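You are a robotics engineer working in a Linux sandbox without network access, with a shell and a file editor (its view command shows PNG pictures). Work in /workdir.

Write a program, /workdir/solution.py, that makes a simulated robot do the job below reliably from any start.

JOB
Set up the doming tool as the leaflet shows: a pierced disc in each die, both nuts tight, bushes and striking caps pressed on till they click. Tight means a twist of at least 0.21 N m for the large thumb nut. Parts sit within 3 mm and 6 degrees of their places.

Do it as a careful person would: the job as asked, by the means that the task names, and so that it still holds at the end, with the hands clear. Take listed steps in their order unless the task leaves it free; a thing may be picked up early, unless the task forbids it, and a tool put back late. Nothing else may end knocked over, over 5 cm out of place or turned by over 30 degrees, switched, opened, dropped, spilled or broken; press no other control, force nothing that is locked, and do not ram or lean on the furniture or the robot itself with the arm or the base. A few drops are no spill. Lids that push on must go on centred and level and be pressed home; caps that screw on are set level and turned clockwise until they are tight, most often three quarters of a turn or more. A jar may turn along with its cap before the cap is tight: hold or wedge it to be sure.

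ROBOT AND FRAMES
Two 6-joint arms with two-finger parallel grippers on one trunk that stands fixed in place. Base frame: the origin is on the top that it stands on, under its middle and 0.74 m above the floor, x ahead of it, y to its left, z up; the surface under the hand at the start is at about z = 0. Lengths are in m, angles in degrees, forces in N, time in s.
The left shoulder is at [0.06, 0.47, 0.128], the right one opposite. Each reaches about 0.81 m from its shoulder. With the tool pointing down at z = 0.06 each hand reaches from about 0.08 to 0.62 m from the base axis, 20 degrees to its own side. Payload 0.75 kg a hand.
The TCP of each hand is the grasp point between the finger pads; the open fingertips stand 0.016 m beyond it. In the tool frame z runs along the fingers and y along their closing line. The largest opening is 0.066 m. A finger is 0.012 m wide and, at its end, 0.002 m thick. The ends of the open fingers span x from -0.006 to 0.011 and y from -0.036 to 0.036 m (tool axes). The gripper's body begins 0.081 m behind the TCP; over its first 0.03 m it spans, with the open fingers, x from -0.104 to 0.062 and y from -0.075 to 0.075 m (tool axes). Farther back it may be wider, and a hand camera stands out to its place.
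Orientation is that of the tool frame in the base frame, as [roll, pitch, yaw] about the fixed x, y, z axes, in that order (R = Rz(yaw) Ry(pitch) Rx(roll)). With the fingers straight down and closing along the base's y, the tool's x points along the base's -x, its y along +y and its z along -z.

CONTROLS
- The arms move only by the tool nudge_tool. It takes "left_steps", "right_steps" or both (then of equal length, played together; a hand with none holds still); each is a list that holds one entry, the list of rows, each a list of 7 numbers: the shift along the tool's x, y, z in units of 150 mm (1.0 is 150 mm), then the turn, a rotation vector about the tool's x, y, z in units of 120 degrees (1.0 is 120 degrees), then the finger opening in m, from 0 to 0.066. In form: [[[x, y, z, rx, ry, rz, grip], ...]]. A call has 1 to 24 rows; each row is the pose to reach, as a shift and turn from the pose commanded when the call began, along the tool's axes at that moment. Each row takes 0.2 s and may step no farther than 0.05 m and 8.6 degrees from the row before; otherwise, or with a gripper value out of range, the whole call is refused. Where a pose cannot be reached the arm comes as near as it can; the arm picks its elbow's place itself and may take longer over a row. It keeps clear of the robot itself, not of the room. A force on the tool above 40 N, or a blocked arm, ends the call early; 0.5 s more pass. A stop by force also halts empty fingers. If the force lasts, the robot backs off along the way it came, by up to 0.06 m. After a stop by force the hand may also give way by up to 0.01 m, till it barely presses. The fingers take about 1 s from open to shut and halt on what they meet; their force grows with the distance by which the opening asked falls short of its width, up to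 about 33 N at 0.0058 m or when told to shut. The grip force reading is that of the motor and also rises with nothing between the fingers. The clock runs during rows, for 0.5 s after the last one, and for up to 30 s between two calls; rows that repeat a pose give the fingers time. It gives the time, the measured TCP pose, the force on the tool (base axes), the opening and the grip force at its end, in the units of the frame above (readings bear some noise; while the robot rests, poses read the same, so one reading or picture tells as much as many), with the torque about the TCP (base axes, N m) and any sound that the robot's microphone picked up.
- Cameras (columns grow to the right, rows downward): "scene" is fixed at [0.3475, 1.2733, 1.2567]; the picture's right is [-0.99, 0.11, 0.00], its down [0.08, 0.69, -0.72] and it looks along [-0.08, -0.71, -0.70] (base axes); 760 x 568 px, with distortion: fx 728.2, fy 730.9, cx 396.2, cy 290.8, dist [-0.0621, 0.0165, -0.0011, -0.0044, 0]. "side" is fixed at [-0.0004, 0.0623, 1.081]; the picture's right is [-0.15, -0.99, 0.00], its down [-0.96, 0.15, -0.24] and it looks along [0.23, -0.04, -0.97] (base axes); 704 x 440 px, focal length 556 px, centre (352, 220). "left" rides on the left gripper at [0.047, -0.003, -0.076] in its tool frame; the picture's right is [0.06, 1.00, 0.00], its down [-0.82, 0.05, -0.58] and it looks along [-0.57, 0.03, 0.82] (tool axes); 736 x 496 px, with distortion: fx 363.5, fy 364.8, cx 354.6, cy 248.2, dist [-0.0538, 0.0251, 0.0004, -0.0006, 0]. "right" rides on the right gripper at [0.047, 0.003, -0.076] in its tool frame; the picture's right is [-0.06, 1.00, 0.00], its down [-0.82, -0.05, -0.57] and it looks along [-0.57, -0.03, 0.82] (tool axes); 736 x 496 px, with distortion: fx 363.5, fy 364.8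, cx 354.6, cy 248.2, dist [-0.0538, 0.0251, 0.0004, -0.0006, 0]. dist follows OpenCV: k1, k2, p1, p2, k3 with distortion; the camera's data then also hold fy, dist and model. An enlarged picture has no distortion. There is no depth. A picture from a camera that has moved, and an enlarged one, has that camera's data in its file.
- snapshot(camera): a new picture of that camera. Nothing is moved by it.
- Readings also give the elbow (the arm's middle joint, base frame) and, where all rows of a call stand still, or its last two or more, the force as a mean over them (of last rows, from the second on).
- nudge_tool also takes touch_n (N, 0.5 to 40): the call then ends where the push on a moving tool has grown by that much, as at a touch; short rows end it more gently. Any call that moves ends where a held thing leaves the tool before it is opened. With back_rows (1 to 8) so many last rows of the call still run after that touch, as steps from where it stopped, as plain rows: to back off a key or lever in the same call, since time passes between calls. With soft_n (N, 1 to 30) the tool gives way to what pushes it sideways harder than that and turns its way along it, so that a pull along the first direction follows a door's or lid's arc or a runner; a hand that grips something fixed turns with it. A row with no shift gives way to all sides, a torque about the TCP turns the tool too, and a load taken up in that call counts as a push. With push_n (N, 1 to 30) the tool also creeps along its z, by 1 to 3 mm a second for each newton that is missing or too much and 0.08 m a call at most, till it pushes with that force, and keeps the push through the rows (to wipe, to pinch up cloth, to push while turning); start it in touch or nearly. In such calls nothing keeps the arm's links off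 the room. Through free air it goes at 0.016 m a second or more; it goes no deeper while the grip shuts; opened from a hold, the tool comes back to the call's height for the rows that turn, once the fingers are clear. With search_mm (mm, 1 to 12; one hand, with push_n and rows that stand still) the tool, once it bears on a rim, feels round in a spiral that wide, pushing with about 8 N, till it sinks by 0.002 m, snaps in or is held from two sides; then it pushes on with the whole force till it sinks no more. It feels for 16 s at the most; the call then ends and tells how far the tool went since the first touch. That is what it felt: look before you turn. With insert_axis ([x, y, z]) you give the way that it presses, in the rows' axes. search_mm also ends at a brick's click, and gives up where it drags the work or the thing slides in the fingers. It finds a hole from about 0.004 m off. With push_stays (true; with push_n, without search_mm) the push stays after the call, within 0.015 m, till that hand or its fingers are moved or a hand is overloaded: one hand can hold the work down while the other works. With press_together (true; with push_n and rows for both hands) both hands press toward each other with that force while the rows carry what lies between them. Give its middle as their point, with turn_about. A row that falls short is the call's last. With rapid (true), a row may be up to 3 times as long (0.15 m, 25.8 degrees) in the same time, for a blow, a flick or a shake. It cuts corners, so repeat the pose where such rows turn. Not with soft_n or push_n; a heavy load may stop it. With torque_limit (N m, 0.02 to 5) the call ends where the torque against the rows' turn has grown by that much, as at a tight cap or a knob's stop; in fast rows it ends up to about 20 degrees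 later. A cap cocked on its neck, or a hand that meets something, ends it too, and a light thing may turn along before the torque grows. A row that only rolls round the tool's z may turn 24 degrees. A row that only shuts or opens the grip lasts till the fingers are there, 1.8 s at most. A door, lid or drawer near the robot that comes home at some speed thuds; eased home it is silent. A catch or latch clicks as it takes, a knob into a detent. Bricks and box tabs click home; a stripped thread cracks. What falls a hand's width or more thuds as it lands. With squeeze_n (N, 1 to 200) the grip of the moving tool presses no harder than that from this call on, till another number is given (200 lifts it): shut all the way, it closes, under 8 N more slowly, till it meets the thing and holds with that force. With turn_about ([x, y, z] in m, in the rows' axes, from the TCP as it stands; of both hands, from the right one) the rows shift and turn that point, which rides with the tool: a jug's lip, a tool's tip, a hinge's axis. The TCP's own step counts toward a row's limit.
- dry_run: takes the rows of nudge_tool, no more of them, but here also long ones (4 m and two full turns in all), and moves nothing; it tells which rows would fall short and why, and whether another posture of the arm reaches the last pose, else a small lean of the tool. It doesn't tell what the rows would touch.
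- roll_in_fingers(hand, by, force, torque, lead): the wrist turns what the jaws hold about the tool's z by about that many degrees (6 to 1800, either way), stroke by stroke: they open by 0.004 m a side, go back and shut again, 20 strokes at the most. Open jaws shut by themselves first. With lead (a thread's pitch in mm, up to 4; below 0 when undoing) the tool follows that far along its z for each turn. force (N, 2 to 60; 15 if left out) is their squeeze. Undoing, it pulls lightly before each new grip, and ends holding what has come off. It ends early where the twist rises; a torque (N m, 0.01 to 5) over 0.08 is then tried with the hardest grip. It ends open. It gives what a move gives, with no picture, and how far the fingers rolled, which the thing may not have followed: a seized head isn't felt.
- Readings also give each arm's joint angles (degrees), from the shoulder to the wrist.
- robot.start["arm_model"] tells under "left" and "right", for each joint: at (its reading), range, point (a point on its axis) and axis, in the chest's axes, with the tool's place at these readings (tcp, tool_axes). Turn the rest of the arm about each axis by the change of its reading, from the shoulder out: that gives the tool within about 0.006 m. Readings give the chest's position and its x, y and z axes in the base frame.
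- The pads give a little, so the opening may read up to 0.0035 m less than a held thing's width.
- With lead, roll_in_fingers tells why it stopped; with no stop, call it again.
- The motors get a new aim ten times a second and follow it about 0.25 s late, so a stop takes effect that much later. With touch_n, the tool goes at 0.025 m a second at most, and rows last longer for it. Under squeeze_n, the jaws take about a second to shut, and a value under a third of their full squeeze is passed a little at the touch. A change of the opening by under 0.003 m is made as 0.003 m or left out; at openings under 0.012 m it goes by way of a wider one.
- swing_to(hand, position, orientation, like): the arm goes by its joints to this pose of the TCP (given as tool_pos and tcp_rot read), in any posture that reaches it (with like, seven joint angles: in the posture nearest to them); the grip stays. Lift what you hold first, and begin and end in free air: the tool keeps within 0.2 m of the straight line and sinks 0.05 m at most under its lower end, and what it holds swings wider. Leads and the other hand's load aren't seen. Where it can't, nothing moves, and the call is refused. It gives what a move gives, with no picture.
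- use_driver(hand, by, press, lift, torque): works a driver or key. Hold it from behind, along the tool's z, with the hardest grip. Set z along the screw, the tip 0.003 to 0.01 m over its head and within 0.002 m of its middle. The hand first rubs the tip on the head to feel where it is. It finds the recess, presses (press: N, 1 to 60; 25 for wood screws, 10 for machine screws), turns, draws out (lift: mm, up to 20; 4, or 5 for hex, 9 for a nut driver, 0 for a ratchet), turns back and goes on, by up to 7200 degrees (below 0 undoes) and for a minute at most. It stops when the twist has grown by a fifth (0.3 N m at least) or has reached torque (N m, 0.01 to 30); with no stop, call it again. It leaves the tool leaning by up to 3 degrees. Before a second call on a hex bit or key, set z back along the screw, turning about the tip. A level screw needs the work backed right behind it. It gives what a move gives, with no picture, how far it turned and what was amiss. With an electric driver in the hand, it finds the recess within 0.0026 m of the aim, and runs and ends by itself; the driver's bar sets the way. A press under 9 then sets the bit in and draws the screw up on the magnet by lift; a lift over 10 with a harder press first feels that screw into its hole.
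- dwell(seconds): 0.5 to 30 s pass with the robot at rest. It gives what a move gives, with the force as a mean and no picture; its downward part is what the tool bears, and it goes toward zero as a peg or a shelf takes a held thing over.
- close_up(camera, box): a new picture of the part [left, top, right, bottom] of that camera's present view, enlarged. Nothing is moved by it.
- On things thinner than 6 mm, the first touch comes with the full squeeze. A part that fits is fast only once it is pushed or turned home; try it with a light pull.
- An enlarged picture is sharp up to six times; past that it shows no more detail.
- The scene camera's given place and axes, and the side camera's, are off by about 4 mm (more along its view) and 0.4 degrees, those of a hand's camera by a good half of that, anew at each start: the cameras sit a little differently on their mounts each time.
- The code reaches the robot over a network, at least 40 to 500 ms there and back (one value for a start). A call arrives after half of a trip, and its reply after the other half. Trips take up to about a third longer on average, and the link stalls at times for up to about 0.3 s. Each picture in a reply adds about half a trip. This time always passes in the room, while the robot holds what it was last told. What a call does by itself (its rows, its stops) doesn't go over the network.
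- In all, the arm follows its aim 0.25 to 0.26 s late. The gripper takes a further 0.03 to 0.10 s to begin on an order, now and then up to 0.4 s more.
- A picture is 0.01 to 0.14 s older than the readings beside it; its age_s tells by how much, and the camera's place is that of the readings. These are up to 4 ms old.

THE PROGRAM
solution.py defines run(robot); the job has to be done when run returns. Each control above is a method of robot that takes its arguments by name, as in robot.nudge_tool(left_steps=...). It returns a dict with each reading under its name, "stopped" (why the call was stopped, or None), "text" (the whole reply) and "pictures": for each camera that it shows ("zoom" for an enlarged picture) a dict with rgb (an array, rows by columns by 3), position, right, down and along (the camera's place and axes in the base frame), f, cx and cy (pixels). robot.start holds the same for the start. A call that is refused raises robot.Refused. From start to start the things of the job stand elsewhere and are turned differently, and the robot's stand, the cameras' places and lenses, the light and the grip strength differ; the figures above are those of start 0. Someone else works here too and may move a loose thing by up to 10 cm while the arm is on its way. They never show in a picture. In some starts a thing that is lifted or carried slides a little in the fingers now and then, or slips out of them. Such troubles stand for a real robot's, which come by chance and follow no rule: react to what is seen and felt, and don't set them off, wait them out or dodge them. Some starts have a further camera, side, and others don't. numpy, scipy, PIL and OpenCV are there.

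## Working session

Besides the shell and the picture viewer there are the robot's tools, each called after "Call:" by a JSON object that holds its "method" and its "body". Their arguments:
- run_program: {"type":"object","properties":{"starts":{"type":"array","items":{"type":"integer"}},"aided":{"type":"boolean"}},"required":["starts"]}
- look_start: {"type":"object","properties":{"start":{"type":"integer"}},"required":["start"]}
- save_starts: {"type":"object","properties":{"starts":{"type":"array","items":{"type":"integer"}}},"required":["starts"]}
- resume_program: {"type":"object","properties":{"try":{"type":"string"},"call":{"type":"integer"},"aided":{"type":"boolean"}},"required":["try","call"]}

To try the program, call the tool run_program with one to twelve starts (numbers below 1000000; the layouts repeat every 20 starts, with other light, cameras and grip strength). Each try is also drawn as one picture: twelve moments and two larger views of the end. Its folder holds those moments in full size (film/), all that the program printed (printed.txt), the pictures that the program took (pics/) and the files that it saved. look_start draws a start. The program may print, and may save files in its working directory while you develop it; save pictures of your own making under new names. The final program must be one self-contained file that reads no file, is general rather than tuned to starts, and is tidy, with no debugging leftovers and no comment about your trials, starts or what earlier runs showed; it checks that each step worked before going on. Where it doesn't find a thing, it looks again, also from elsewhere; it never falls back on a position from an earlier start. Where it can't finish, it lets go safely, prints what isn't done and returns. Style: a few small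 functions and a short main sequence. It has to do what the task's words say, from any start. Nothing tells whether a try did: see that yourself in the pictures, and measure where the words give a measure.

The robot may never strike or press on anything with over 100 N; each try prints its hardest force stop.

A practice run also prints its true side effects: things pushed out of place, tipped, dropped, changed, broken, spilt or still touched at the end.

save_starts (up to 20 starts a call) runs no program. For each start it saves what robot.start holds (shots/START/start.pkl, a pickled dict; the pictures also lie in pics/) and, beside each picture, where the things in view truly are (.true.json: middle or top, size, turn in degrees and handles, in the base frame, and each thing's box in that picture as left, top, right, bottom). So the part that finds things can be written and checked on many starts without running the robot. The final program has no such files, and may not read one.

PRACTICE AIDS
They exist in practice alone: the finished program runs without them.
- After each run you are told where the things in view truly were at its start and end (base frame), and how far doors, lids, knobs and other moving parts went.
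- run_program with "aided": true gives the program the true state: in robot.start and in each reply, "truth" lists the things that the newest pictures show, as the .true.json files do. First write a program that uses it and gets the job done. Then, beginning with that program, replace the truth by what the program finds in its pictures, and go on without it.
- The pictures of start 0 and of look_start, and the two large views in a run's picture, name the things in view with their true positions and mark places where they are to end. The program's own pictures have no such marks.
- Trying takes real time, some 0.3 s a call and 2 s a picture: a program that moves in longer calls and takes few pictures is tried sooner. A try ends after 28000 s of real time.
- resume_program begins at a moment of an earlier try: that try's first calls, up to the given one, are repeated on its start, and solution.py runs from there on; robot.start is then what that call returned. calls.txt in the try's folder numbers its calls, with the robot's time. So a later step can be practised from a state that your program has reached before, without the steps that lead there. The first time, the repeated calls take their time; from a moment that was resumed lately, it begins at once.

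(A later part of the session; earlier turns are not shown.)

```bash
cd /workdir && cat src/60_find.py src/70_bench.py
```

```text
# ---------------------------------------------------------------- finding parts

REVERSIBLE = "sleeve", "nut", "washer", "disc", "plate"
FLAT = "disc", "washer"
SURE = 1.15
LOOKALIKES = ("bolster", "die", "punch", "disc", "washer"), ("cap", "nut"), ("sleeve",), ("bush",)
GOOD_LOOK = {"die": 0.48, "punch": 0.48, "disc": 0.45, "washer": 0.55}


def with_axis(shape, axis, middle):
    """The pose of a turned part with this axis and middle."""
    tip = np.arccos(np.clip(axis[2], -1, 1)) * unit(np.cross(Z, axis) + 1e-9 * X)
    return pose(turn(tip), middle) @ pose(position=-shape.middle)


def colour_match(pictures, thing, others):
    """The share of the part's body that shows the part's colour in the pictures."""
    points, total, count = apply(thing.frame, thing.shape.flesh), 0, 3
    for picture in pictures:
        seen = points[picture.in_view(points, others)]
        pixels = picture.pixels(apply(inv(picture.camera), seen))
        total += likeness(picture, sample(picture.image, pixels), thing.kind).sum() if len(seen) else 0
        count += len(seen)
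    return total / count


def piercing(pictures, disc, others):
    """How thickly the pictures show edges on the face of a disc."""
    points, values = apply(disc.frame, box_of_shifts(12, 2)), [np.zeros(20)]
    for picture in pictures:
        seen = points[picture.in_view(points, others)]
        if len(seen):
            values.append(sample(picture.edge_tensor, picture.pixels(apply(inv(picture.camera), seen)))[:, ::2].sum(1))
    return np.concatenate(values).mean()


def colour_spots(pictures, kind, others, area):
    """Places where the pictures agree on a lump of this part's colour that no other thing explains, best first."""
    shape, step = SHAPES[kind], 0.004
    grid = table_grid(*area, np.arange(0.003, 0.02 + max(shape.height, shape.radius), 0.006), step)
    alike = [other for other in others if any(other.kind in family and kind in family for family in LOOKALIKES)]
    share, count = mosaic(pictures, grid.reshape(len(grid), -1, 3), kind, alike)
    share = (share * np.minimum(count / 2.5, 1)).reshape(grid.shape[:3])
    width = shape.radius / step
    lump = gaussian_filter(share, (0.6 * width, 0.6 * width, 0.6), mode="nearest")
    lump -= 0.8 * gaussian_filter(share, (1.6 * width, 1.6 * width, 0.6), mode="nearest")
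    peaks = (lump == maximum_filter(lump, (int(1.5 * width) | 1,) * 2 + (30,))) & (lump > 0.06)
    return grid[peaks][np.argsort(-lump[peaks])]


def best_pose(pictures, kind, frames, shifts, others, tries=1, doubt=None):
    """Of these poses, each shifted about, the one that fits the pictures best.

    The part's `score` is above 1 where edges and colour surely bear it out; `evidence` weighs it against rivals."""
    shape, scored, parts = SHAPES[kind], [], []
    doubt = spread(3, 2, 0.5 if kind in FLAT else 5) if doubt is None else doubt
    for frame in frames:
        scores = scan(pictures, shape, frame, shifts, others)
        scored.append((scores.max(), shifted(frame, shifts[scores.argmax()])))
    for _, frame in sorted(scored, key=lambda pair: -pair[0])[:tries]:
        for reaches in (4, 3), (2, 1.5):
            frame, sharp = fit(pictures, shape, frame, doubt, others, reaches)
        part = Thing(kind, frame)
        part.edges = (sharp + scan(pictures, shape, frame, ORIGIN[None], others)[0]) / 2 / GOOD_LOOK.get(kind, 0.6)
        part.score = part.edges * min(1, 0.3 + colour_match(pictures, part, others) / 0.6)
        if kind == "disc":
            part.score *= min(1, piercing(pictures, part, others) / 0.5)
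        part.evidence = (part.score - 0.6) * sum(len(p.outline(shape, frame, others)[0]) for p in pictures)
        parts.append(part)
    return best(parts)


def close_pose(pictures, kind, frames, shifts, others, doubt, tries=1):
    """The best pose of a part that is expected here and seen from near by. Glare may have spoilt its colour."""
    part = best_pose(pictures, kind, frames, shifts, others, tries, doubt)
    part.score = max(part.score, 0.75 * part.edges)
    if kind == "disc":
        match_lattice(pictures[0], part, others, doubt)
    return part


def fine_detail(image):
    return np.float32(image) - cv2.GaussianBlur(np.float32(image), (0, 0), 2)


def match_lattice(picture, disc, others, doubt):
    """Pin a disc down by its bars, as its thin rim is easily mistaken for an edge of the die."""
    spins, matches = turn(np.arange(0, 360, 4)[:, None] * DEG * Z), []
    drawings = [fine_detail(cv2.polylines(np.zeros((77, 77), np.uint8), np.int32(32 * (BARS @ spin[:2, :2].T + 19)),
                                          False, 255, 1, cv2.LINE_AA, 4)) for spin in spins]
    for side, lean in product(disc.either_way_up, (-5 * DEG, 0, 5 * DEG)):
        side = nudged(side, np.r_[ORIGIN, lean * picture.camera[:3, 0]])
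        pixels = picture.pixels(apply(inv(picture.camera) @ side, box_of_shifts(25, 0.5, [0.45]))).reshape(101, 101, 2)
        face = np.tanh(fine_detail(sample(picture.image, pixels)) / 0.05) * sample(picture.clear, pixels)[..., None]
        for spin, drawing in zip(spins, drawings):
            match = norm([cv2.matchTemplate(face[..., band], drawing, cv2.TM_CCORR_NORMED) for band in (0, 2)], axis=0)
            y, x = np.unravel_index(match.argmax(), match.shape)
            matches.append((match.max() * (1 - abs(lean)), side @ pose(spin, np.array([x - 12, y - 12, 0]) * MM / 2)))
    score, frame = max(matches, key=lambda pair: pair[0])
    doubt = np.c_[doubt, np.r_[ORIGIN, 2 * DEG * frame[:3, 2]]]
    frame, _ = fit([picture], LATTICE, frame, doubt, others, (2, 2, 2, 1.5))
    disc.score, disc.frame = score / 0.4, in_line(disc, frame[:3, 2], apply(frame, disc.shape.middle))


def best(parts):
    return max(parts, key=lambda part: part.evidence)


def outdoes(rival, part):
    """Whether a rival pose fits clearly better. Thin parts seldom lean, and their outline tells little of it."""
    return rival.evidence > part.evidence + abs(part.evidence) * (0.4 if part.kind in FLAT else 0.05)


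def tipped(shape, axis, middle, tilts):
    """Poses about this middle with the axis tipped to all sides by these angles, some 20 degrees apart."""
    base = with_axis(shape, axis, middle)[:3, :3]
    return [with_axis(shape, base @ turn(around * Z) @ turn(tilt * DEG * Y) @ Z, middle) for tilt in tilts
            for around in np.linspace(0, 2 * np.pi, round(1 + 18 * np.sin(tilt * DEG)), endpoint=False)]


def polish(pictures, part, others):
    """The part's pose, after trying whether it truly leans otherwise or lies the other way round."""
    for _ in range(3):
        axis, shifts = part.frame[:3, 2], box_of_shifts(4, 2, (-2.5, 0, 2.5, 5))
        rivals = [best_pose(pictures, part.kind, tipped(part.shape, axis, part.middle, (12, 24)), shifts, others, 3)]
        if part.kind not in REVERSIBLE:
            flipped = tipped(part.shape, -axis, part.middle, (0,))
            rivals.append(best_pose(pictures, part.kind, flipped, box_of_shifts(10, 2), others))
        if not outdoes(best(rivals), part):
            break
        part = best(rivals)
    return part


def floors(spot, kind, others):
    """The heights at which a part near this spot may stand."""
    tops = {0.0}
    for thing in others:
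        if thing.shape.block is not None or thing.kind == kind + " stand":
            top = thing.frame[2, 3] + thing.solid[0][3] * 2
            if distance(np.r_[spot[:2], top], thing.solid[:1]) < 0.02:
                tops.add(round(top, 3))
    return sorted(tops)


def perches(pictures, kind, others):
    """The likeliest poses, by edges alone, of a part that has fallen on the bolster or on the plate."""
    scored, shifts, bodies = [], box_of_shifts(10, 2), [body for thing in others for body in thing.solid]
    for slab in (thing for thing in others if thing.kind in ("bolster", "plate")):
        length, width, height = slab.shape.block[1]
        tiles = table_grid((0.01 - length, length), (0.01 - width, width), height, 0.02).reshape(-1, 3)
        for spot in apply(slab.frame, tiles):
            scores = scan(nearest(pictures, spot), SHAPES[kind], pose(position=spot), shifts, others)
            scores *= distance(spot + shifts + 5 * MM * Z, bodies) > MM
            scored.append((scores.max(), *spot + shifts[scores.argmax()]))
    return [pose(position=spot) for _, *spot in sorted(scored)[-4:]]


def nearest(pictures, spot):
    return sorted(pictures, key=lambda picture: -picture.nearness(spot))[:4]


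def find_parts(pictures, kind, wanted, others, area):
    """Parts of this kind that are not among the others, best first: upright ones, then fallen ones if need be."""
    def sure():
        return apart([part for part in parts if part.score > SURE])

    spots, parts = colour_spots(pictures, kind, others, area)[:wanted + 5], []
    for spot in spots:
        frames = [pose(position=[*spot[:2], z]) for z in floors(spot, kind, others)]
        part = best_pose(nearest(pictures, spot), kind, frames, box_of_shifts(12, 2), others)
        parts.append(polish(nearest(pictures, spot), part, others) if part.score > 0.9 else part)
    for index, spot in enumerate(spots):
        if len(sure()) < wanted and not any(distance(spot, part.solid) < 5 * MM for part in sure()):
            near, floor = nearest(pictures, spot), max(z for z in floors(spot, kind, others) if z < spot[2])
            frames = tipped(SHAPES[kind], Z, spot, (22, 45, 68, 90, 115, 150, 180)[:4 if kind in REVERSIBLE else 7])
            frames = [shifted(frame, (floor - Thing(kind, frame).lowest) * Z) for frame in frames]
            lying = best_pose(near, kind, frames, box_of_shifts(12, 3, (-4, 0, 4, 8)), others, 5)
            lying = polish(near, lying, others) if lying.score > 0.65 else lying
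            parts[index] = lying if outdoes(lying, parts[index]) else parts[index]
    for frame in perches(pictures, kind, others) if len(sure()) < wanted else ():
        parts.append(best_pose(nearest(pictures, frame[:3, 3]), kind, [frame], box_of_shifts(4, 2), others))
    return apart([part for part in parts if part.score > 0.85])


def find_plate(pictures, y_range):
    """The guide plate, on its rails, on the table or aslant between them; none if it isn't there."""
    plates = []
    for height, doubt in (0.021, spread(4, 2, 1, 3)), (0.008, spread(5, 8, 6, 3)):
        plate = find_slab(pictures, "plate", y_range, np.arange(0, 180, 4) * DEG, height)
        for reaches in (12, 8), (8, 5), (3, 2):
            plate.frame, plate.score = fit(pictures, plate.shape, plate.frame, doubt, reaches=reaches)
        plates += [plate] * int(plate.score > 0.4)
    return apart(plates)


def apart(parts):
    """These parts, best first, without those that overlap a better one."""
    kept = []
    for part in sorted(parts, key=lambda part: -part.score):
        if all(distance(apply(part.frame, part.shape.flesh), other.solid).min() > 0 for other in kept):
            kept.append(part)
    return kept


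def in_line(part, line, middle):
    """The part's pose, moved to this middle and tipped a little so that its axis runs along this line."""
    axis = part.frame[:3, 2]
    return pose(turn(np.cross(axis, np.sign(axis @ line) * line)), middle) @ shifted(part.frame, -part.middle)


def levelled(part):
    """The part's pose, set quite upright if it is nearly so: then it stands on something flat."""
    return in_line(part, Z, part.middle) if tilt(part.frame) < 4 * DEG else part.frame
# ---------------------------------------------------------------- the bench

# Places from which a hand looks at a strip of the table: x, y from the strip's middle, z, heading and pitch.
VIEWS = [(0.20, 0, 0.23, 0, -10), (0.31, 0.11, 0.23, -90, -8), (0.38, 0, 0.24, -165, -10),
         (0.29, -0.14, 0.21, -88, -5), (0.21, -0.17, 0.21, 5, -10), (0.32, -0.13, 0.22, 75, -8)]
FIXTURES = {
    "left board": [("disc stand", 5, 0), ("disc stand", 5, 75), ("washer stand", -60, -30), ("washer stand", -60, 85),
                   ("sleeve peg", 5, -78), ("sleeve peg", -55, -78), ("nut peg", -102, -50), ("nut peg", -102, 45)],
    "right board": [("holder", 88, 0), ("holder", 88, 85)],
}
PARTS = {"plate": 1, "sleeve": 2, "bush": 2, "cap": 2, "nut": 2, "die": 2, "punch": 2, "disc": 2, "washer": 2}


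class Bench:
    """The arms and all that is known of the things before them."""

    def __init__(self, robot):
        self.arms = [Arm(robot, "left"), Arm(robot, "right")]
        self.fixed, self.loose, self.assembly, self.tried = [], [], [], []
        self.held = self.grasp = None

    def things(self, *leave_out):
        return [thing for thing in self.assembly + self.fixed + self.loose if thing not in leave_out]

    def missing(self, kind):
        return PARTS[kind] - sum(thing.kind == kind for thing in self.things() + [self.held] * bool(self.held))

    def hand_is_full(self):
        width = GRIPS[self.held.kind][0] * MM if self.held else np.inf
        return self.arm.opening > 0.7 * width and "left the tool" not in self.arm.stopped

    def place(self, x, height):
        """The pose of a seat, given in mm on the bolster."""
        return self.assembly[0].frame @ pose(position=np.array([x, 0, height]) * MM)

    @property
    def far_edge(self):
        return self.fixed[0].frame[0, 3] + 0.125

    @property
    def surroundings(self):
        """Bodies to keep out of: the leaflet, what stands behind it, the camera's column and the arms' bases."""
        slope = pose(turn(29 * DEG * Y), [self.far_edge + 0.01, 0, 0]) @ pose(position=0.5 * X)
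        return [(slope, 0.5, 1, 0.5, 0), (pose(position=[self.far_edge + 0.575, 0, 0]), 0.5, 1, 1, 0),
                (pose(position=[0, -0.03, 0]), 0.01, 0.08, 1, 0.05),
                *[(pose(position=arm.shoulder * [1, 1, 0]), 0, 0, 0.09, 0.117) for arm in self.arms]]

    def obstacles(self, place, *leave_out):
        """The bodies that a hand at this place could meet."""
        near = [thing for thing in self.things(*leave_out) if norm(thing.middle - place) < 0.18 + thing.shape.extent]
        return [body for thing in near for body in thing.solid] + self.surroundings

    def use(self, arm):
        """Give the room over the table to this arm, and park the other."""
        if arm is not self.arm:
            self.park()
            self.arm = arm

    def park(self):
        self.travel(pose(hand_axes(0), [0.28, 0.56 * self.arm.sign, 0.22]))

    def travel(self, goal):
        """Carry the hand, and what it holds, over all that stands on the way to this pose."""
        arm, start = self.arm, self.arm.tool
        way = np.linspace(start[:2, 3], goal[:2, 3], 12)
        tops = [apply(body[0], body[3] * Z)[2] + (body[4] if abs(body[0][2, 2]) < 0.9 else 0)
                for thing in self.things() for body in thing.solid
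                if norm(way - body[0][:2, 3], axis=1).min() < 0.15 + body[1]]
        points = hand_points(arm.opening)[0]
        if self.held:
            points = np.vstack([points, apply(inv(self.grasp), self.held.shape.edges[0])])
        ends = [shifted(end, max(0, max(tops + [0.04]) + 0.02 - apply(end, points)[:, 2].min()) * Z)
                for end in (start, goal)]
        inward = [shifted(end, min(0, self.far_edge - 0.08 - end[0, 3]) * X) if self.fixed else end for end in ends]
        arm.move(*[within_reach(arm, stop) for stop in (ends[0], *inward, ends[1])])
        arm.move(goal, step=0.015)

    def look_round(self, middle):
        """Pictures from all sides of the strip of the table about this y."""
        arm, pictures = self.arm, []
        for x, y, z, heading, pitch in VIEWS:
            view = pose(hand_axes(heading * DEG * arm.sign, pitch * DEG), [x, middle + y * arm.sign, z])
            (arm.move if pictures else self.travel)(within_reach(arm, view))
            pictures.append(arm.look())
            if self.held:
                pictures[-1].clear = pictures[-1].without([Thing(self.held.kind, arm.tool @ inv(self.grasp))])
        return pictures

    def survey(self):
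        """Look at both boards and the bolster, calibrate the arms on them, and find the parts."""
        found, pictures = {}, []
        for arm in self.arms[::-1]:
            self.use(arm)
            arm.move(pose(hand_axes(0), [0.3, 0.275 * arm.sign - 0.045, 0.27]))
            own = [arm.look()]
            learn_table_colour(arm, own)
            board = find_slab(own, arm.side + " board", np.sort(arm.sign * np.array([0.1, 0.46])), [0])
            own += self.look_round(board.frame[1, 3])
            found[arm] = calibrate_arm(arm, own)
            pictures += own
        (left, bolster), (right, _) = landmarks = [found[arm] for arm in self.arms]
        join_arms(self.arms, landmarks, pictures)
        calibrate_joints(pictures, [left, right, bolster], (4, 3, 2))
        self.assembly = [bolster]
        self.fixed = [left, right] + [Thing(kind, board.frame @ pose(position=np.array([x, y, 9]) * MM))
                                      for board in (left, right) for kind, x, y in FIXTURES[board.kind]]
        self.search(pictures)

    def look_again(self, y):
        """New pictures of the strip of the table about this y, with the assembly found in them anew."""
        if not self.held:
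            self.use(self.arms[int(y < (self.fixed[0].frame[1, 3] + self.fixed[1].frame[1, 3]) / 2)])
            self.arm.grip = WIDE_OPEN
        pictures = self.look_round(y)
        if abs(self.assembly[0].frame[1, 3] - y) < 0.15 and not self.see_assembly(pictures):
            plated = any(thing.kind == "plate" for thing in self.assembly)
            slab = find_slab(pictures, "plate" if plated else "bolster", (y - 0.2, y + 0.2),
                             np.arange(0, 180, 3) * DEG, 0.06 * plated).frame
            half_turn = pose(turn(np.pi * Z * (slab[:3, 0] @ self.assembly[0].frame[:3, 0] < 0)), -0.06 * plated * Z)
            if not self.see_assembly(pictures, slab @ half_turn) and self.held:
                raise Setback("the bolster isn't where it was")
        return pictures

    def see_assembly(self, pictures, guess=None, behind=()):
        """Move the known assembly to where the pictures show it, behind these things. False if they don't."""
        group = Group([thing for thing in self.assembly if thing.kind != "disc" and thing not in behind])
        frame, others = self.assembly[0].frame, self.loose + [self.held] * bool(self.held) + list(behind)
        seen, shifts = frame if guess is None else guess, box_of_shifts(6, 1)
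        seen = shifted(seen, shifts[scan(pictures, group, seen, shifts, others).argmax()])
        if guess is not None:
            seen, _ = fit(pictures, group, seen, spread(5, 0.3, 0.02, 3), others, (10, 6, 4))
        for reaches in (4, 3), (2, 1.5):
            seen, share = fit(pictures, group, seen, spread(1, 0.3, 0.02, 0.2), others, reaches)
        note("assembly", self.arm, self.assembly[0], seen, share)
        if share < np.interp(norm((seen - frame)[:3, 3]), [MM, 4 * MM], [0.38, 0.48]):
            return False
        for thing in self.assembly:
            thing.frame = seen @ inv(frame) @ thing.frame
        return True

    def forget_moved(self, pictures):
        """Forget the loose parts that these pictures should show and don't."""
        for part in list(self.loose):
            near = [picture for picture in pictures if picture.nearness(part.middle) > 2.5]
            seen = best_pose(near, part.kind, [part.frame], box_of_shifts(4, 2), self.things(part))
            if len(near) > 1 and seen.score < 0.6:
                self.loose.remove(part)

    def search(self, pictures):
        """Add the missing parts that the pictures show."""
        left, right = self.fixed[:2]
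        area = (0.07, self.far_edge + 0.025), (right.frame[1, 3] - 0.28, left.frame[1, 3] + 0.26)
        for kind in filter(self.missing, PARTS):
            if kind == "plate":
                found = find_plate(pictures, area[1])
            else:
                found = find_parts(pictures, kind, self.missing(kind), self.things(), area)
            self.loose += [part for part in found if self.is_new(part, pictures)][:self.missing(kind)]
        note("found", self.arm, None)

    def is_new(self, part, pictures):
        """Whether a find is seen from two sides, and is neither a known part nor a drawing in the leaflet."""
        known = self.loose + [thing for thing in self.assembly if thing.kind == part.kind]
        return (sum(picture.in_view(part.middle[None])[0] for picture in pictures) > 1
                and distance(part.middle, [body for thing in known for body in thing.solid]) > 3 * MM
                and distance(part.middle, self.surroundings) > 0.7 * part.shape.radius)


def within_reach(arm, tool):
    """This pose, drawn toward the shoulder or pushed from it as far as the arm needs."""
    inward = unit((arm.shoulder - tool[:3, 3]) * [1, 1, 0])
    options = [shifted(tool, step * inward) for step in sorted(np.arange(-20, 61) * 0.004, key=abs)]
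    return next((option for option in options if arm.margin(option) > -2 * DEG), tool)
```

```bash
cd /workdir && cat src/75_plan.py src/80_handle.py
```

```text
# ---------------------------------------------------------------- choosing grasps

# Width, height of the grip above the part's foot, and how far the fingertips reach past it, in mm.
GRIPS = {"die": (55.8, 19, 9), "disc": (40.9, 0.5, 2.5), "sleeve": (23.4, 27, 8), "plate": (57.7, 5, 7),
         "washer": (23.4, 2, 7), "nut": (29.4, 9, 7), "bush": (52.8, 16.5, 4), "punch": (36.1, 48, 8),
         "cap": (38, 8.5, 5)}
FINGER_LEVELS = [(16, -1.1, 8.8), (10, -3, 11), (2, -6, 13.5), (-8, -10, 16), (-20, -15, 18), (-32, -20, 20),
                 (-45, -25, 23), (-58, -31, 32)]
DETOUR = 2.5
STANDOFF = pose(position=-0.045 * Z)
Leg = namedtuple("Leg", "cost arm part frame tool goal", defaults=(np.inf, None, None, None, None, None))


def hand_points(opening):
    """Points on the hand in the tool's frame, and the room that each of them needs."""
    finger = np.array([(x, y, z) for z, low, high in FINGER_LEVELS for x in np.linspace(low, high, 3)
                       for y in (0, min(26, 2.4 + 0.42 * (16 - z)))])
    boxes = [((-25, 0, 25), np.linspace(-77, 77, 7), (-81, -110)), ((43, 62), (-10, 10), (-81, -102)),
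             ((-110, -85, -60), (-30, 0, 30), (-100, -145)), ((-30, 30), (-30, 30), (-140, -170, -200))]
    body = [np.stack(np.meshgrid(*box), -1).reshape(-1, 3) for box in boxes]
    points = np.vstack([*both_fingers(finger, opening), *body]) * MM
    return points, np.interp(points[:, 2], [-0.08, 0.016], [0.008, 0])


def open_for(kind):
    return min(WIDE_OPEN, (GRIPS[kind][0] + 14) * MM)


def lies_flat(bench, part):
    """Whether a thin part lies on something so broad that the fingertips can't reach under its rim."""
    below = part.middle + round_edge(0, part.shape.radius + MM, -part.shape.height / 2 - 2 * MM, (0, 0))[0]
    covered = np.minimum(distance(below, bench.obstacles(part.middle, part)), below[:, 2]) < MM
    return part.kind in FLAT + ("plate",) and covered.mean() > 0.7


def grasps(bench, part, frame):
    """Poses of the tool in the part's frame, for each pitch that may serve as the part lies."""
    _, height, depth = GRIPS[part.kind]
    lean = np.arccos(np.clip(frame[2, 2], -1, 1)) / DEG
    pitches = [pitch for pitch in range(-140, 141, 10) if abs(abs(pitch) - lean) <= (40 if lean < 20 else 56)]
    pad = np.array([4, 0, 16 - (height - 1.5 if lies_flat(bench, part) else depth)]) * MM
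    return [pose(hand_axes(0, pitch * DEG), height * MM * Z) @ pose(position=-pad) for pitch in pitches]


def best_stance(bench, arm, part, frame, grasp, rise):
    """The cost and the tool's pose of the best way to hold the part at this pose, with `rise` of room above it."""
    spins = np.arange(0, 360, 180 if part.kind == "plate" else 15) * DEG
    options = []
    for tool in (frame @ pose(spin) @ grasp for spin in turn(spins[:, None] * Z)):
        if tool[2, 2] < -np.cos(58 * DEG) and abs(tool[2, 1]) < 0.45 and arm.margin(tool) > 0:
            stops = tool, tool @ STANDOFF, shifted(tool, rise * Z)
            margin = min(map(arm.margin, stops))
            cost = ((tilt(tool) / (30 * DEG)) ** 2 + 8 * tool[2, 1] ** 2 + 1.5 * max(0, 1 - margin / (18 * DEG)) ** 2
                    + 0.3 * (arm.inverse(tool)[5] / np.pi) ** 2
                    + 1.5 * sum(norm((tool - tried) * [1, 1, 1, 25]) < 0.7 for tried in bench.tried))
            options += [(cost, stops)] * int(margin > 0)
    points, room = hand_points(open_for(part.kind))
    bodies, chosen = bench.obstacles(frame[:3, 3], part), (np.inf, None)
    for cost, stops in sorted(options, key=lambda option: option[0]):
        if cost < chosen[0]:
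            cloud = np.array([apply(stop, points) for stop in stops])
            gap = np.minimum(distance(cloud, bodies), cloud[..., 2] + MM) - room
            cost += 2 * np.clip(1 - gap[:, room > MM].min() / (8 * MM), 0, 1) ** 2 + 4 * max(0, -gap.min() / MM)
            if cost < chosen[0] and gap.min() > -3 * MM:
                chosen = cost, stops[0]
    return chosen


def ways_to_pick(bench, part):
    ways, frames = [], [part.frame]
    if part.kind in REVERSIBLE:
        frames = [frame for frame in part.either_way_up if frame[2, 2] > -0.6]
    for arm, frame in product(bench.arms, frames):
        for grasp in grasps(bench, part, frame):
            cost, tool = best_stance(bench, arm, part, frame, grasp, 0.03)
            ways += [Leg(cost, arm, part, frame, tool)] * (tool is not None)
    return sorted(ways, key=lambda way: way.cost)


def best_leg(bench, ways, goal, rise):
    """Of these ways to pick a part, the best one for setting it down at the goal."""
    chosen = Leg()
    for way in ways:
        if way.cost < chosen.cost:
            cost = way.cost + best_stance(bench, way.arm, way.part, goal, inv(way.frame) @ way.tool, rise)[0]
            chosen = way._replace(cost=cost, goal=goal) if cost < chosen.cost else chosen
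    return chosen


def resting_places(bench, part, lying):
    """Poses in which the part can be left on clear table, those first that both arms reach best."""
    spots = table_grid((0.12, bench.far_edge - 0.04), (-0.4, 0.4), 0.006, 0.02).reshape(-1, 3)
    room = distance(spots, [body for thing in bench.things(part) for body in thing.solid] + bench.surroundings)
    room -= part.shape.extent
    cost = np.max([norm(spots - arm.shoulder, axis=1) for arm in bench.arms], 0) - 2 * np.minimum(room, 0.035)
    chosen, frames = [], []
    for spot in spots[room > 0.005][np.argsort(cost[room > 0.005])] * [1, 1, 0]:
        if len(chosen) < 5 and all(norm(spot - other) > 0.04 for other in chosen):
            chosen.append(spot)
            frames += [pose(position=spot)] * (part.kind != "punch")
            frames += [with_axis(part.shape, unit((arm.shoulder - spot) * [1, 1, 0]), spot + part.shape.radius * Z)
                       for arm in bench.arms if lying]
    return frames


def plan(bench, part, seat, rise):
    """The next leg of the part's way to its seat: straight there, or to a place where it can be gripped anew."""
    ways, frame = ways_to_pick(bench, part), part.frame
    chosen = best_leg(bench, ways, seat, rise)
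    for goal in resting_places(bench, part, frame[2, 2] < 0.7 and part.kind not in FLAT):
        if ways and chosen.cost > DETOUR + ways[0].cost:
            leg = best_leg(bench, ways, goal, 0.03)
            if leg.cost + DETOUR < chosen.cost:
                part.frame = goal
                onward = min(best_leg(bench, ways_to_pick(bench, part), seat, rise).cost, 30 - 10 * goal[2, 2])
                part.frame = frame
                chosen = min(chosen, leg._replace(cost=leg.cost + DETOUR + onward), key=lambda each: each.cost)
    return chosen
# ---------------------------------------------------------------- handling

WEIGHT = {"die": 4, "punch": 4, "plate": 1.5}
PAD = np.array([4, 0, 10]) * MM
# For each try at a seat: how far aside to aim, in mm along and across the fingers' line, and the force to give up at.
TRIES = [(0, 0, 6.5), (0, 0, 6.5), (1.3, 0, 8), (-1.3, 0, 8), (0, 1.3, 8), (0, -1.3, 8), (2.5, 0, 10), (-2.5, 0, 10),
         (0, 0, 14)]


def follow(bench, picture, part):
    """Correct the pose of a part that ought to be at or near its known place."""
    seen = close_pose([picture], part.kind, [part.frame], box_of_shifts(7, 1), bench.things(part), spread(2, 1, 1.5, 2))
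    note("check", bench.arm, part, seen.frame, seen.score)
    if seen.score < 0.75:
        raise Setback("it isn't where it should be")
    part.frame = levelled(seen)


def pick(bench, leg):
    """Grip the part as planned, after a close look, and lift it."""
    arm, part, grasp = leg.arm, leg.part, inv(leg.frame) @ leg.tool
    bench.use(arm)
    bench.tried.append(leg.tool)
    arm.grip, part.frame = open_for(part.kind), leg.frame
    bench.travel(leg.tool @ STANDOFF)
    bench.loose.remove(part)
    follow(bench, arm.look(), part)
    tool = part.frame @ grasp
    arm.move(tool @ pose(position=-0.02 * Z), shifted(tool, 0.007 * Z), step=0.012)
    arm.settle(tool[:3, 3], tolerance=1.2 * MM)
    if norm(np.maximum((arm.tool - tool)[:3, 3], [-1, -1, 0])) > 5 * MM:
        raise Setback("something is in the fingers' way")
    grasp, width = inv(part.frame) @ arm.tool, GRIPS[part.kind][0] * MM
    if lies_flat(bench, part):
        arm.bear_down(3)
        arm.set_grip(width - 2.5 * MM)
    arm.set_grip(0, 4 if part.kind == "disc" else 200)
    note("grip", arm, part)
    if not -5 * MM < arm.opening - width < 2 * MM:
        raise Setback("the fingers missed it")
    arm.load = WEIGHT.get(part.kind, 0)
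    arm.move(shifted(arm.tool, 0.03 * Z), step=0.01)
    bench.held, bench.tried = part, []
    bench.grasp = shifted(grasp, grasp[:3, 1] * (grasp[:3, 1] @ -grasp[:3, 3]))


def see_in_hand(bench, picture):
    """Correct the known grasp from the picture, allowing for a part that has slid or swung in the fingers."""
    part, tool, picture = bench.held, bench.arm.tool, picture.unmasked()
    if not bench.hand_is_full():
        raise Setback("it has slipped out")
    rivals = []
    for swings, slides, doubt in (([0], [0], (1, 0.3, 0.4, 0.3, 0.8, 0.3)),
                                  (range(-24, 25, 4), range(-4, 11), (1.5, 0.5, 1.5, 1, 3, 1))):
        frames = [tool @ pose(turn(swing * DEG * Y), PAD) @ shifted(inv(bench.grasp), -PAD) for swing in swings]
        shifts = np.array([(x, 0, z) for x in range(-6, 7) for z in slides]) * MM @ tool[:3, :3].T
        doubt = np.kron(np.eye(2), tool[:3, :3]) * doubt * np.repeat([MM, DEG], 3)
        rivals.append(close_pose([picture], part.kind, frames, shifts, (), doubt, 3))
    swing = norm(np.cross(*(rival.frame[:3, 2] for rival in rivals)))
    seen = rivals[int(rivals[1].score > 1.15 * rivals[0].score + 0.05 + 0.5 * swing)]
    note("hand", bench.arm, part, seen.frame, rivals)
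    part.frame, bench.grasp = seen.frame, inv(seen.frame) @ tool


def raised(bench, goal):
    """The goal of the held part, raised as far as the fingertips need to clear what is under them."""
    tips = apply(goal @ bench.grasp, np.vstack(both_fingers(FINGER_EDGE[1:3], bench.arm.opening)) * MM)
    points = tips + np.arange(-0.5, 10, 0.5)[:, None, None] * MM * Z
    gaps = np.minimum(distance(points, [body for thing in bench.assembly for body in thing.solid]), points[..., 2])
    return shifted(goal, (gaps.min(1) < 0).sum() * 0.5 * MM * Z * (goal[2, 2] > 0.9))


def stance(bench, goal, rise):
    """The best pose of the tool for holding its part at the goal."""
    _, tool = best_stance(bench, bench.arm, bench.held, goal, bench.grasp, rise)
    if tool is None:
        raise Setback("it can't be set down as it is held")
    return tool


def aligned(bench, goal, tool):
    """The tool's pose that holds its part at the goal, turned as nearly like this pose as may be."""
    across = goal[:3, :3].T @ tool[:3, 1]
    spin = np.arctan2(across[1], across[0]) - np.arctan2(bench.grasp[1, 1], bench.grasp[0, 1])
    if bench.held.kind == "plate":
        spin = np.pi * round(spin / np.pi)
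    return goal @ pose(turn(spin * Z)) @ bench.grasp


def line_up(bench, find_goal, entry):
    """Hold the part just over its goal, and correct by sight till two looks agree. Returns the goal."""
    arm, tool = bench.arm, stance(bench, raised(bench, find_goal(None)), entry + 0.01)
    bench.travel(shifted(tool, (entry + 0.016) * Z))
    for looks in range(5):
        picture, before = arm.look(), tool
        see_in_hand(bench, picture)
        goal = raised(bench, find_goal(picture))
        tool = aligned(bench, goal, tool)
        change = norm((tool - before)[:3, 3]) + 0.04 * norm((tool - before)[:3, 2])
        if looks and change < 2 * MM:
            break
        if change > 8 * MM:
            tool = stance(bench, goal, entry + 0.01)
            bench.travel(shifted(tool, (entry + 0.016) * Z))
        else:
            arm.move(shifted(tool, (entry + 0.008) * Z), step=0.006)
    return goal


def lower(bench, place, entry, force=6.5):
    """Let the held part down, gently where it enters. Returns how far above its place it comes to a stop."""
    arm, foot = bench.arm, inv(bench.grasp)[:3, 3]
    arm.settle(place + (entry + 0.003) * Z, foot)
    height, stalls = (apply(arm.tool, foot) - place)[2], 0
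    while height > (2 if stalls else 0.5) * MM and not (stalls > 2 or stalls and arm.force[2] + arm.load > force):
        note("lower", arm, None, place, foot)
        step = (4 + 3 * stalls) * MM if height > entry - 4 * MM or stalls else 14 * MM
        arm.creep(place + max(height - step, -(1 + 3 * stalls) * MM) * Z, foot, free=False)
        before, height = height, (apply(arm.tool, foot) - place)[2]
        stalls = stalls + 1 if before - height < MM else 0
    note("lowered", arm, None, place, foot)
    return height


def release(bench):
    """Take the load off the hand, open it and draw it back."""
    arm, tool = bench.arm, bench.arm.tool
    bench.held, arm.load = None, 0
    arm.move(tool, free=False)
    arm.set_grip(arm.opening + 0.012)
    arm.move(within_reach(arm, tool @ STANDOFF), step=0.015)


def set_down(bench, goal):
    """Leave the held part on the table at this pose, and see where it comes to rest."""
    part = bench.held
    lower(bench, line_up(bench, lambda picture: goal, 0)[:3, 3], 0)
    release(bench)
    part.frame = goal
    follow(bench, bench.arm.look(), part)
    bench.loose.append(part)


def insert(bench, step, x):
    """Bring the held part down into its seat, with a new look and a slightly other aim if it stays on the rim."""
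    def find_goal(picture):
        if picture and not bench.see_assembly([picture]):
            bench.look_again(bench.assembly[0].frame[1, 3])
        return bench.place(x, step.release)

    entry = (step.entry - step.release) * MM
    for along, across, force in TRIES:
        place, line = line_up(bench, find_goal, entry)[:3, 3], bench.arm.tool[:3, 1]
        if lower(bench, place + (along * np.cross(line, Z) + across * line) * MM, entry, force) < step.leeway * MM:
            return
    raise Setback("it doesn't go in")


def check_seat(bench, pictures, step, x):
    """Add a part to the assembly if these close pictures show it in its seat."""
    bench.see_assembly(pictures, behind=[Thing(step.kind, bench.place(x, step.seat))])
    frames = [bench.place(x, step.seat - share * step.travel) for share in np.linspace(0, 1, 1 + int(step.travel))]
    seen = close_pose(pictures, step.kind, frames, box_of_shifts(3, 1), bench.things(), spread(1, 1, 1.5, 1))
    frame = min(frames, key=lambda frame: norm((seen.frame - frame)[:3, 3]))
    off, play = (seen.frame - frame)[:3, 3], (5 if step.kind == "nut" else 1.8) * MM
    note("seat", bench.arm, Thing(step.kind, frames[0]), seen.frame, seen.score)
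    if seen.score > 0.75 and norm(off[:2]) < play and abs(off[2]) < 2.5 * MM and tilt(seen.frame) < 5 * DEG:
        bench.assembly.append(Thing(step.kind, frame))
        return bench.assembly[-1]


def find_askew(bench, pictures, step, x):
    """A part that these close pictures show caught at or over its seat, if any."""
    seat, middle = bench.place(x, step.seat), pose(position=SHAPES[step.kind].middle)
    frames = [nudged(seat @ middle, np.r_[ORIGIN, lean * DEG / MM]) @ inv(middle) for lean in box_of_shifts(24, 12)]
    shifts = box_of_shifts(9, 3, np.arange(0, step.entry - step.seat + 3, 3))
    seen = close_pose(pictures, step.kind, frames, shifts, bench.things(), spread(3, 3, 5, 2), 5)
    note("seat", bench.arm, Thing(step.kind, seat), seen.frame, seen.score)
    return seen if seen.score > 0.8 else None
```

```bash
cd /workdir && cat src/85_fasten.py src/90_main.py; cat dev/common.py; cat dev/full.py
```

```text
# ---------------------------------------------------------------- fastening

STROKE = 140 * DEG
NUT_GRIP = np.array([0.3, 0, 20]) * MM
PRESS_TIPS = np.array([6, 0, 16.6]) * MM
PRESS_SPANS = {"bush": 0.044, "cap": 0.012}
DIE_TOP = 47.5


def hover_upright(bench, point, wrist, opening):
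    """Bring the hand that best reaches this point over it, fingers straight down, with this wrist angle."""
    def over(arm):
        return pose(hand_axes(arm.inverse(pose(hand_axes(0), point))[0] - wrist), point)

    bench.use(max(bench.arms, key=lambda arm: min(arm.margin(over(arm)), 15 * DEG) + 3 * DEG * (arm is bench.arm)))
    bench.arm.grip = opening
    bench.travel(over(bench.arm))
    return bench.arm


def see_nut(bench, nut):
    """Find the nut anew. Sideways, the whole assembly tells its place best, unless the two plainly disagree."""
    pictures = [bench.arm.look()]
    bench.see_assembly(pictures, behind=[nut])
    shifts = box_of_shifts(6, 1, np.arange(-3, 2))
    seen = close_pose(pictures, "nut", [nut.frame], shifts, bench.things(nut), spread(1, 2, 0.5))
    note("check", bench.arm, nut, seen.frame, seen.score)
    if seen.score < 0.65:
        raise Setback("it isn't on its post")
    off = (seen.frame - nut.frame)[:3, 3]
    nut.frame = shifted(nut.frame, off * (Z if norm(off[:2]) < 2.5 * MM else 1))


def screw_down(arm, nut, lean_on):
    """One clockwise stroke, if the fingers shut centred on the nut. Returns the twist that it then resists."""
    arm.settle(nut.frame[:3, 3], NUT_GRIP)
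    arm.set_grip(0)
    if abs(apply(inv(arm.tool), nut.frame[:3, 3]) - NUT_GRIP)[0] > 1.8 * MM:
        return 0
    arm.bear_down(lean_on)
    arm.roll(STROKE - arm.aim[5], 12 * DEG, torque_limit=0.2)
    twists = [0]
    if arm.stopped:
        for _ in range(3):
            arm.roll(3 * DEG)
            twists.append(-arm.tool[:3, 2] @ arm.torque)
    else:
        arm.bear_down(-lean_on)
    note("stroke", arm, nut, None, twists)
    return np.mean(twists[-2:])


def tighten(bench, nut, home):
    """Turn the nut down its post, stroke by stroke, till it sits on the washer and resists a full twist."""
    arm, twist = hover_upright(bench, nut.frame[:3, 3] + 0.04 * Z, -STROKE, open_for("nut")), 0
    for _ in range(18):
        see_nut(bench, nut)
        gap = nut.frame[2, 3] - home[2, 3]
        if twist > 0.38 and gap < 2 * MM:
            return
        twist = screw_down(arm, nut, 3 * (gap > 5 * MM))
        arm.set_grip(open_for("nut"))
        arm.move(aligned_upright(arm.tool, nut.frame[:3, 3] + 0.032 * Z), step=0.012)
        arm.roll(-STROKE - arm.aim[5])
    raise Setback("it doesn't get tight")


def aligned_upright(tool, point):
    return pose(hand_axes(np.arctan2(tool[1, 0], tool[0, 0]) + np.pi), point)


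def touch(arm, place):
    """Set the fingertips down lightly on this place."""
    arm.move(shifted(arm.tool, place + 0.01 * Z - apply(arm.tool, PRESS_TIPS)), step=0.012)
    arm.settle(place + 0.004 * Z, PRESS_TIPS)
    arm.creep(place - 0.002 * Z, PRESS_TIPS, free=False)


def centre_disc(bench, x):
    """Slide a disc that lies on the die's rim into the recess, by closing the fingertips on it from two sides."""
    for wrist in 0, 90 * DEG:
        arm = hover_upright(bench, bench.place(x, DIE_TOP + 40)[:3, 3], wrist, 0.054)
        bench.see_assembly([arm.look()])
        touch(arm, bench.place(x, DIE_TOP)[:3, 3])
        arm.set_grip(0.041)
        arm.set_grip(0.054)
        arm.move(shifted(arm.tool, 0.04 * Z), step=0.015)


def press(bench, part, home):
    """Press the part home with the fingertips till it clicks, or till it is home under the hardest press."""
    top = (part.shape.height - 0.0005) * Z
    arm = hover_upright(bench, part.frame[:3, 3] + top + 0.04 * Z, 0, PRESS_SPANS[part.kind])
    follow(bench, arm.look(), part)
    touch(arm, part.frame[:3, 3] + top)
    for _ in range(9):
        note("press", arm, None, part.frame[:3, 3] + top, PRESS_TIPS)
        if clicked(bench) or norm(arm.force) > 32:
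            break
        arm.bear_down(4)
    gap = apply(arm.tool, PRESS_TIPS)[2] - home[2, 3] - top[2]
    pressed_hard = arm.force[2] > 28 and gap < 1.2 * MM
    arm.move(shifted(arm.tool, 0.04 * Z), step=0.015)
    if not clicked(bench) and not pressed_hard:
        raise Setback("it hasn't clicked")


def clicked(bench):
    return any(word in arm.heard for arm in bench.arms for word in ("snap", "click"))
# ---------------------------------------------------------------- the job

# In the leaflet's order. In mm on the bolster: the seats' x; the height of the part's foot where it enters and where it
# is let go; how much higher it may be let go; the height at which it then sits; how much farther fastening takes it.
Step = namedtuple("Step", "kind xs entry release leeway seat travel fasten", defaults=(0, None))
STEPS = [Step("die", (36, -36), 23.5, 17.5, 3.5, 17.5),
         Step("disc", (36, -36), 51.2, 51.2, 3.5, 45.8),
         Step("sleeve", (98, -98), 91, 17.5, 12, 17.5),
         Step("plate", (0,), 91, 59.7, 4.5, 59.7),
         Step("washer", (98, -98), 91, 76, 6, 69.7),
         Step("nut", (98, -98), 91, 80.7, 5, 80.7, 7, tighten),
         Step("bush", (36, -36), 69.7, 61.3, 4, 61.3, 1, press),
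         Step("punch", (36, -36), 82, 46.4, 8, 46.4),
         Step("cap", (36, -36), 116.1, 111, 3.5, 109.5, 1.5, press)]


def find_one(bench, kind):
    """The loose parts of this kind, after searching the table strip by strip if none is known."""
    left, right = (board.frame[1, 3] for board in bench.fixed[:2])
    for share in 0.5, 0, 1, 0.25, 0.75, -0.25, 1.25, None:
        parts = [part for part in bench.loose if part.kind == kind]
        if parts or share is None:
            return parts
        bench.search(bench.look_again(left + share * (right - left)))


def carry(bench, step, x):
    """Take a part one leg toward its seat. Returns the part once it sits there."""
    seat, rise = bench.place(x, step.release), (step.entry - step.release + 12) * MM
    legs = [plan(bench, part, seat, rise) for part in find_one(bench, step.kind)]
    leg = min(legs, key=lambda each: each.cost, default=Leg())
    note("leg", leg.arm, leg, seat)
    if not leg.arm:
        bench.loose = [part for part in bench.loose if part.kind != step.kind]
        raise Setback("no part was found that the fingers can take")
    pick(bench, leg)
    if leg.goal is not seat:
        return set_down(bench, leg.goal)
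    for arm in bench.arms:
        arm.heard = ""
    insert(bench, step, x)
    release(bench)
    part = check_seat(bench, [bench.arm.look()], step, x) or inspect_seat(bench, step, x)
    if not part:
        raise Setback("it doesn't sit in its seat")
    return part


def inspect_seat(bench, step, x):
    """Look at a seat closely from two sides. Returns the part if it sits there; notes one that is caught askew."""
    over = bench.place(x, step.entry + 30)[:3, 3] + SHAPES[step.kind].height * Z
    for nudges_left in 3, 2, 1, 0:
        pictures = [hover_upright(bench, over, wrist * DEG, WIDE_OPEN).look() for wrist in (-60, 60)]
        part = check_seat(bench, pictures, step, x)
        askew = not part and find_askew(bench, pictures, step, x)
        if not (nudges_left and askew and askew.kind == "disc" and askew.lowest < (DIE_TOP + 3) * MM):
            break
        centre_disc(bench, x)
    bench.loose += [askew] if askew else []
    return part


def free_hand(bench):
    """Leave on the table what the hand still holds, upright if it can be; or else just open the hand."""
    arm, part, options = bench.arm, bench.held, []
    if bench.hand_is_full():
        for place in resting_places(bench, part, part.kind not in FLAT):
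            as_held = pose(hand_axes(arm.inverse(place)[0]), place[:3, 3]) @ inv(bench.grasp)
            for goal in place, shifted(as_held, (0.002 - Thing(part.kind, as_held).lowest) * Z):
                cost = best_stance(bench, arm, part, raised(bench, goal), bench.grasp, 0.03)[0] - 5 * goal[2, 2]
                options.append((cost + 8 * (np.sin(2 * tilt(goal)) > 0.02), goal))
        set_down(bench, min(options, key=lambda pair: pair[0])[1])
    else:
        release(bench)


def recover(bench, step, x):
    """Take stock about the place where the hand met trouble. Returns the part if it sits in its seat after all."""
    y = bench.arm.tool[1, 3]
    free_hand(bench)
    pictures = bench.look_again(y)
    bench.forget_moved(pictures)
    part = bench.missing(step.kind) and inspect_seat(bench, step, x)
    bench.search(pictures)
    return part


def install(bench, step, x):
    """Seat and fasten one part, taking stock and trying anew after each setback."""
    part, trouble = None, None
    for _ in range(12):
        try:
            part = recover(bench, step, x) if trouble else None
            trouble, part = None, part or carry(bench, step, x)
            if part and step.fasten:
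                step.fasten(bench, part, bench.place(x, step.seat - step.travel))
                part.frame = bench.place(x, step.seat - step.travel)
            if part:
                return
        except Setback as setback:
            print(f"{step.kind}: {setback}")
            bench.assembly = [thing for thing in bench.assembly if thing is not part]
            trouble = setback
    raise Setback(f"gave up on a {step.kind}")


def withdraw(bench):
    """Let go of what the hand holds and take it clear of the work."""
    for action in free_hand, release:
        with suppress(Setback):
            if bench.held:
                action(bench)
    with suppress(Setback):
        bench.park()


def run(robot):
    bench = Bench(robot)
    to_do = [(step, x) for step in STEPS for x in step.xs]
    try:
        bench.survey()
        while to_do:
            install(bench, *to_do[0])
            to_do.pop(0)
    except (Setback, robot.Refused) as reason:
        print(f"Stopped: {reason}. Not done:", ", ".join(step.kind for step, _ in to_do))
    withdraw(bench)
import pickle, time, os, json, sys, traceback
np.set_printoptions(precision=1, suppress=True, linewidth=200)
_log=open('log.txt','w',buffering=1); _print=print
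_moves=open('moves.txt','w',buffering=1)
def print(*a,_raw=0,**k): _print(*a,**k) if _raw else _print(*a,file=_log,**k)
class Spy:
    def __init__(s, robot, n=0): s.r=robot; s.n=n; s.start=robot.start; s.Refused=robot.Refused; s.last=None; s.t=0
    def __getattr__(s, k):
        f=getattr(s.r,k)
        def g(**kw):
            if s.n>DEV.get('limit',1700) and not DEV.get('over'): DEV['over']=1; raise s.Refused('dev call limit')
            s.n+=1; r=f(**kw); s.last=r; s.t=r.get('t',s.t)
            if r.get('stopped') and 'torque grew' not in r['stopped']:
                d=DEV['bench'].arm.side; print('   STOP',s.n,k,r['stopped'][:70],r[d+'_tool_pos'],r[d+'_ft_force'],r[d+'_joint angles'])
                s.n+=1; cv2.imwrite('o%04d_stop.jpg'%s.n,s.r.snapshot(camera='scene')['pictures']['scene']['rgb'][...,::-1])
            if k=='nudge_tool' and DEV['bench']:
                d=DEV['bench'].arm.side; print(s.n,len(kw[d+'_steps'][0]),r[d+'_tool_pos'],r[d+'_tcp_rot'],r[d+'_ft_force'],r[d+'_joint angles'],r[d+'_opening'],file=_moves,_raw=1)
            if r.get('heard'): print('   HEARD',s.n,r['heard'])
            if k=='snapshot': DEV['rgb']=r['pictures'][kw['camera']]['rgb']; DEV['truth']=r.get('truth')
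            return r
        return g
DEV=dict(pic=None,k=0,bench=None,spy=None,truth=None,all=[])
_look=Arm.look
def look(self):
    p=DEV['pic']=_look(self); DEV['drawn']=None; p.rgb=DEV['rgb']; p.n=DEV['spy'].n; dump(DEV['bench'],'s%04d.pkl'%p.n); DEV['all']=DEV['all'][-13:]+[p]; return p
Arm.look=look
def overlay(things, tag, p=None):
    if p is not None and p is not DEV['pic']: DEV['pic']=p; DEV['drawn']=None
    p=DEV['pic']
    if DEV['drawn'] is None:
        DEV['drawn']=(255*(p.rgb/255.)**.7).astype(np.uint8); DEV['drawn']=cv2.resize(DEV['drawn'],None,fx=2,fy=2,interpolation=cv2.INTER_CUBIC); DEV['name']='o%04d_%s.jpg'%(p.n,tag)
    o=DEV['drawn']
    for t,others,col in things:
        P,_=p.outline(t.shape,t.frame,others)
        if len(P):
            for u,v in (p.pixels(apply(inv(p.camera)@t.frame,P))+.5)*2-.5: cv2.circle(o,(int(u*16),int(v*16)),16,col,-1,cv2.LINE_AA,4)
    cv2.imwrite(DEV['name'],o[...,::-1],[1,80])
def f1(v): return '['+' '.join('%.1f'%x for x in v)+']'
def diff(a,b): return '%s%s'%(f1((b[:3,3]-a[:3,3])/MM),f1(turn_vector(b[:3,:3]@a[:3,:3].T)/DEG))
def note(what, arm, part, frame=None, score=None):
    b=DEV['bench']; head=' %4d %4.0fs %s %s %s'%(DEV['spy'].n,DEV['spy'].t,arm.side[0] if arm else '-',getattr(part,'kind',''),what)
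    if what in('seat','check'):
        print(head,diff(part.frame,frame),'%.2f'%score); overlay([(Thing(part.kind,frame),b.things(part),(0,255,0))],what+part.kind)
    elif what=='hand':
        g=inv(arm.tool)@frame; g0=inv(b.grasp); print(head,diff(g0,g),'%.2f %.2f'%tuple(r.score for r in score),'SLID' if frame is score[1].frame else ''); overlay([(Thing(part.kind,frame),[],(0,255,0))],what+part.kind)
    elif what=='assembly':
        print(head,diff(part.frame,frame),'%.2f'%score); T=[Thing(t.kind,frame@inv(part.frame)@t.frame) for t in b.assembly]
        overlay([(t,[u for u in T if u is not t]+b.loose+[b.held]*bool(b.held),(255,0,255)) for t in T],what)
    elif what=='grip': print(head,'open %.1f'%(arm.opening/MM),f1((arm.tool[:3,3]-part.frame[:3,3])/MM))
    elif what in('lower','press','lowered'):
        DEV['low']=DEV.get('low','')+' %s%.0f'%(f1((apply(arm.tool,score)-frame)/MM),arm.force[2])
        if what!='lower': print(head,DEV.pop('low'),'%.1f'%(arm.opening/MM))
    elif what=='stroke': print(head,f1((arm.tool[:3,3]-part.frame[:3,3])/MM),round(arm.joints[5]/DEG),f1(np.array(score[1:])*100))
    elif what=='leg':
        if arm: print(head,part.part.kind,f1(part.part.middle/MM),'lean %.0f'%(np.arccos(np.clip(part.frame[2,2],-1,1))/DEG),'tool %.0f pitch %.0f cost %.1f'%(tilt(part.tool)/DEG,tilt(inv(part.frame)@part.tool)/DEG,part.cost),'' if part.goal is frame else 'STAGE '+f1(part.goal[:3,3]/MM)+f1(part.goal[:3,2]))
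    elif what=='found':
        print(head,' '.join('%s%s%s%.2f'%(t.kind[:3],(t.middle/MM).round().astype(int).tolist(),'T%.0f:'%(np.arccos(np.clip(t.frame[2,2],-1,1))/DEG) if t.frame[2,2]<.997 else '',getattr(t,'score',0)) for t in b.loose).replace(', ',','),'MISSING %s'%list(filter(b.missing,PARTS)) if list(filter(b.missing,PARTS)) else '')
        for p in DEV['all'][-(14 if DEV['spy'].n<45 else 6):]: overlay([(t,[],(0,255,0)) for t in b.loose],'found',p)
def save(b,tag):
    dump(b,'ck%04d.pkl'%DEV['spy'].n); print('== checkpoint',DEV['spy'].n,tag,time.strftime('%X'))
def dump(b,name):
    st=dict(held=b.held and (b.held.kind,b.held.frame),grasp=b.grasp,truth=DEV['truth'],arms=[{k:v for k,v in a.__dict__.items() if k!='robot'} for a in b.arms],active=b.arms.index(b.arm),done=DEV['done'],**{k:[(t.kind,t.frame) for t in getattr(b,k)] for k in('fixed','loose','assembly')})
    pickle.dump(st,open(name,'wb'))
def begin(robot):
    cfg=json.load(open('/workdir/dev/resume.json')) if robot.start.get('t',0)>0 else None
    spy=DEV['spy']=Spy(robot,cfg['call'] if cfg else 0); DEV['done']=0
    if not cfg:
        b=DEV['bench']=Bench(spy); b.survey(); save(b,'survey'); return b
    f='/workdir/runs/%s/ck%04d.pkl'%(cfg['try'],cfg['call']); st=pickle.load(open(f if os.path.exists(f) else f.replace('/ck','/s'),'rb')); b=DEV['bench']=Bench.__new__(Bench); b.arms=[]; b.held=b.grasp=None; b.tried=[]; DEV['done']=st['done']
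    for d in st['arms']: a=Arm.__new__(Arm); a.__dict__=d; a.robot=spy; b.arms.append(a)
    b.arm=b.arms[st['active']]
    for k in('fixed','loose','assembly'): setattr(b,k,[Thing(*t) for t in st[k]])
    return b
def run(robot):
    b=begin(robot); todo=[(step,x) for step in STEPS for x in step.xs]
    lim=json.load(open('/workdir/dev/resume.json')).get('upto',99)
    try:
        while DEV['done']<min(len(todo),lim):
            install(b,*todo[DEV['done']]); DEV['done']+=1; save(b,todo[DEV['done']-1][0].kind)
        print('DONE')
    except (Setback,robot.Refused) as e: print('GAVE UP',e)
    withdraw(b)
```

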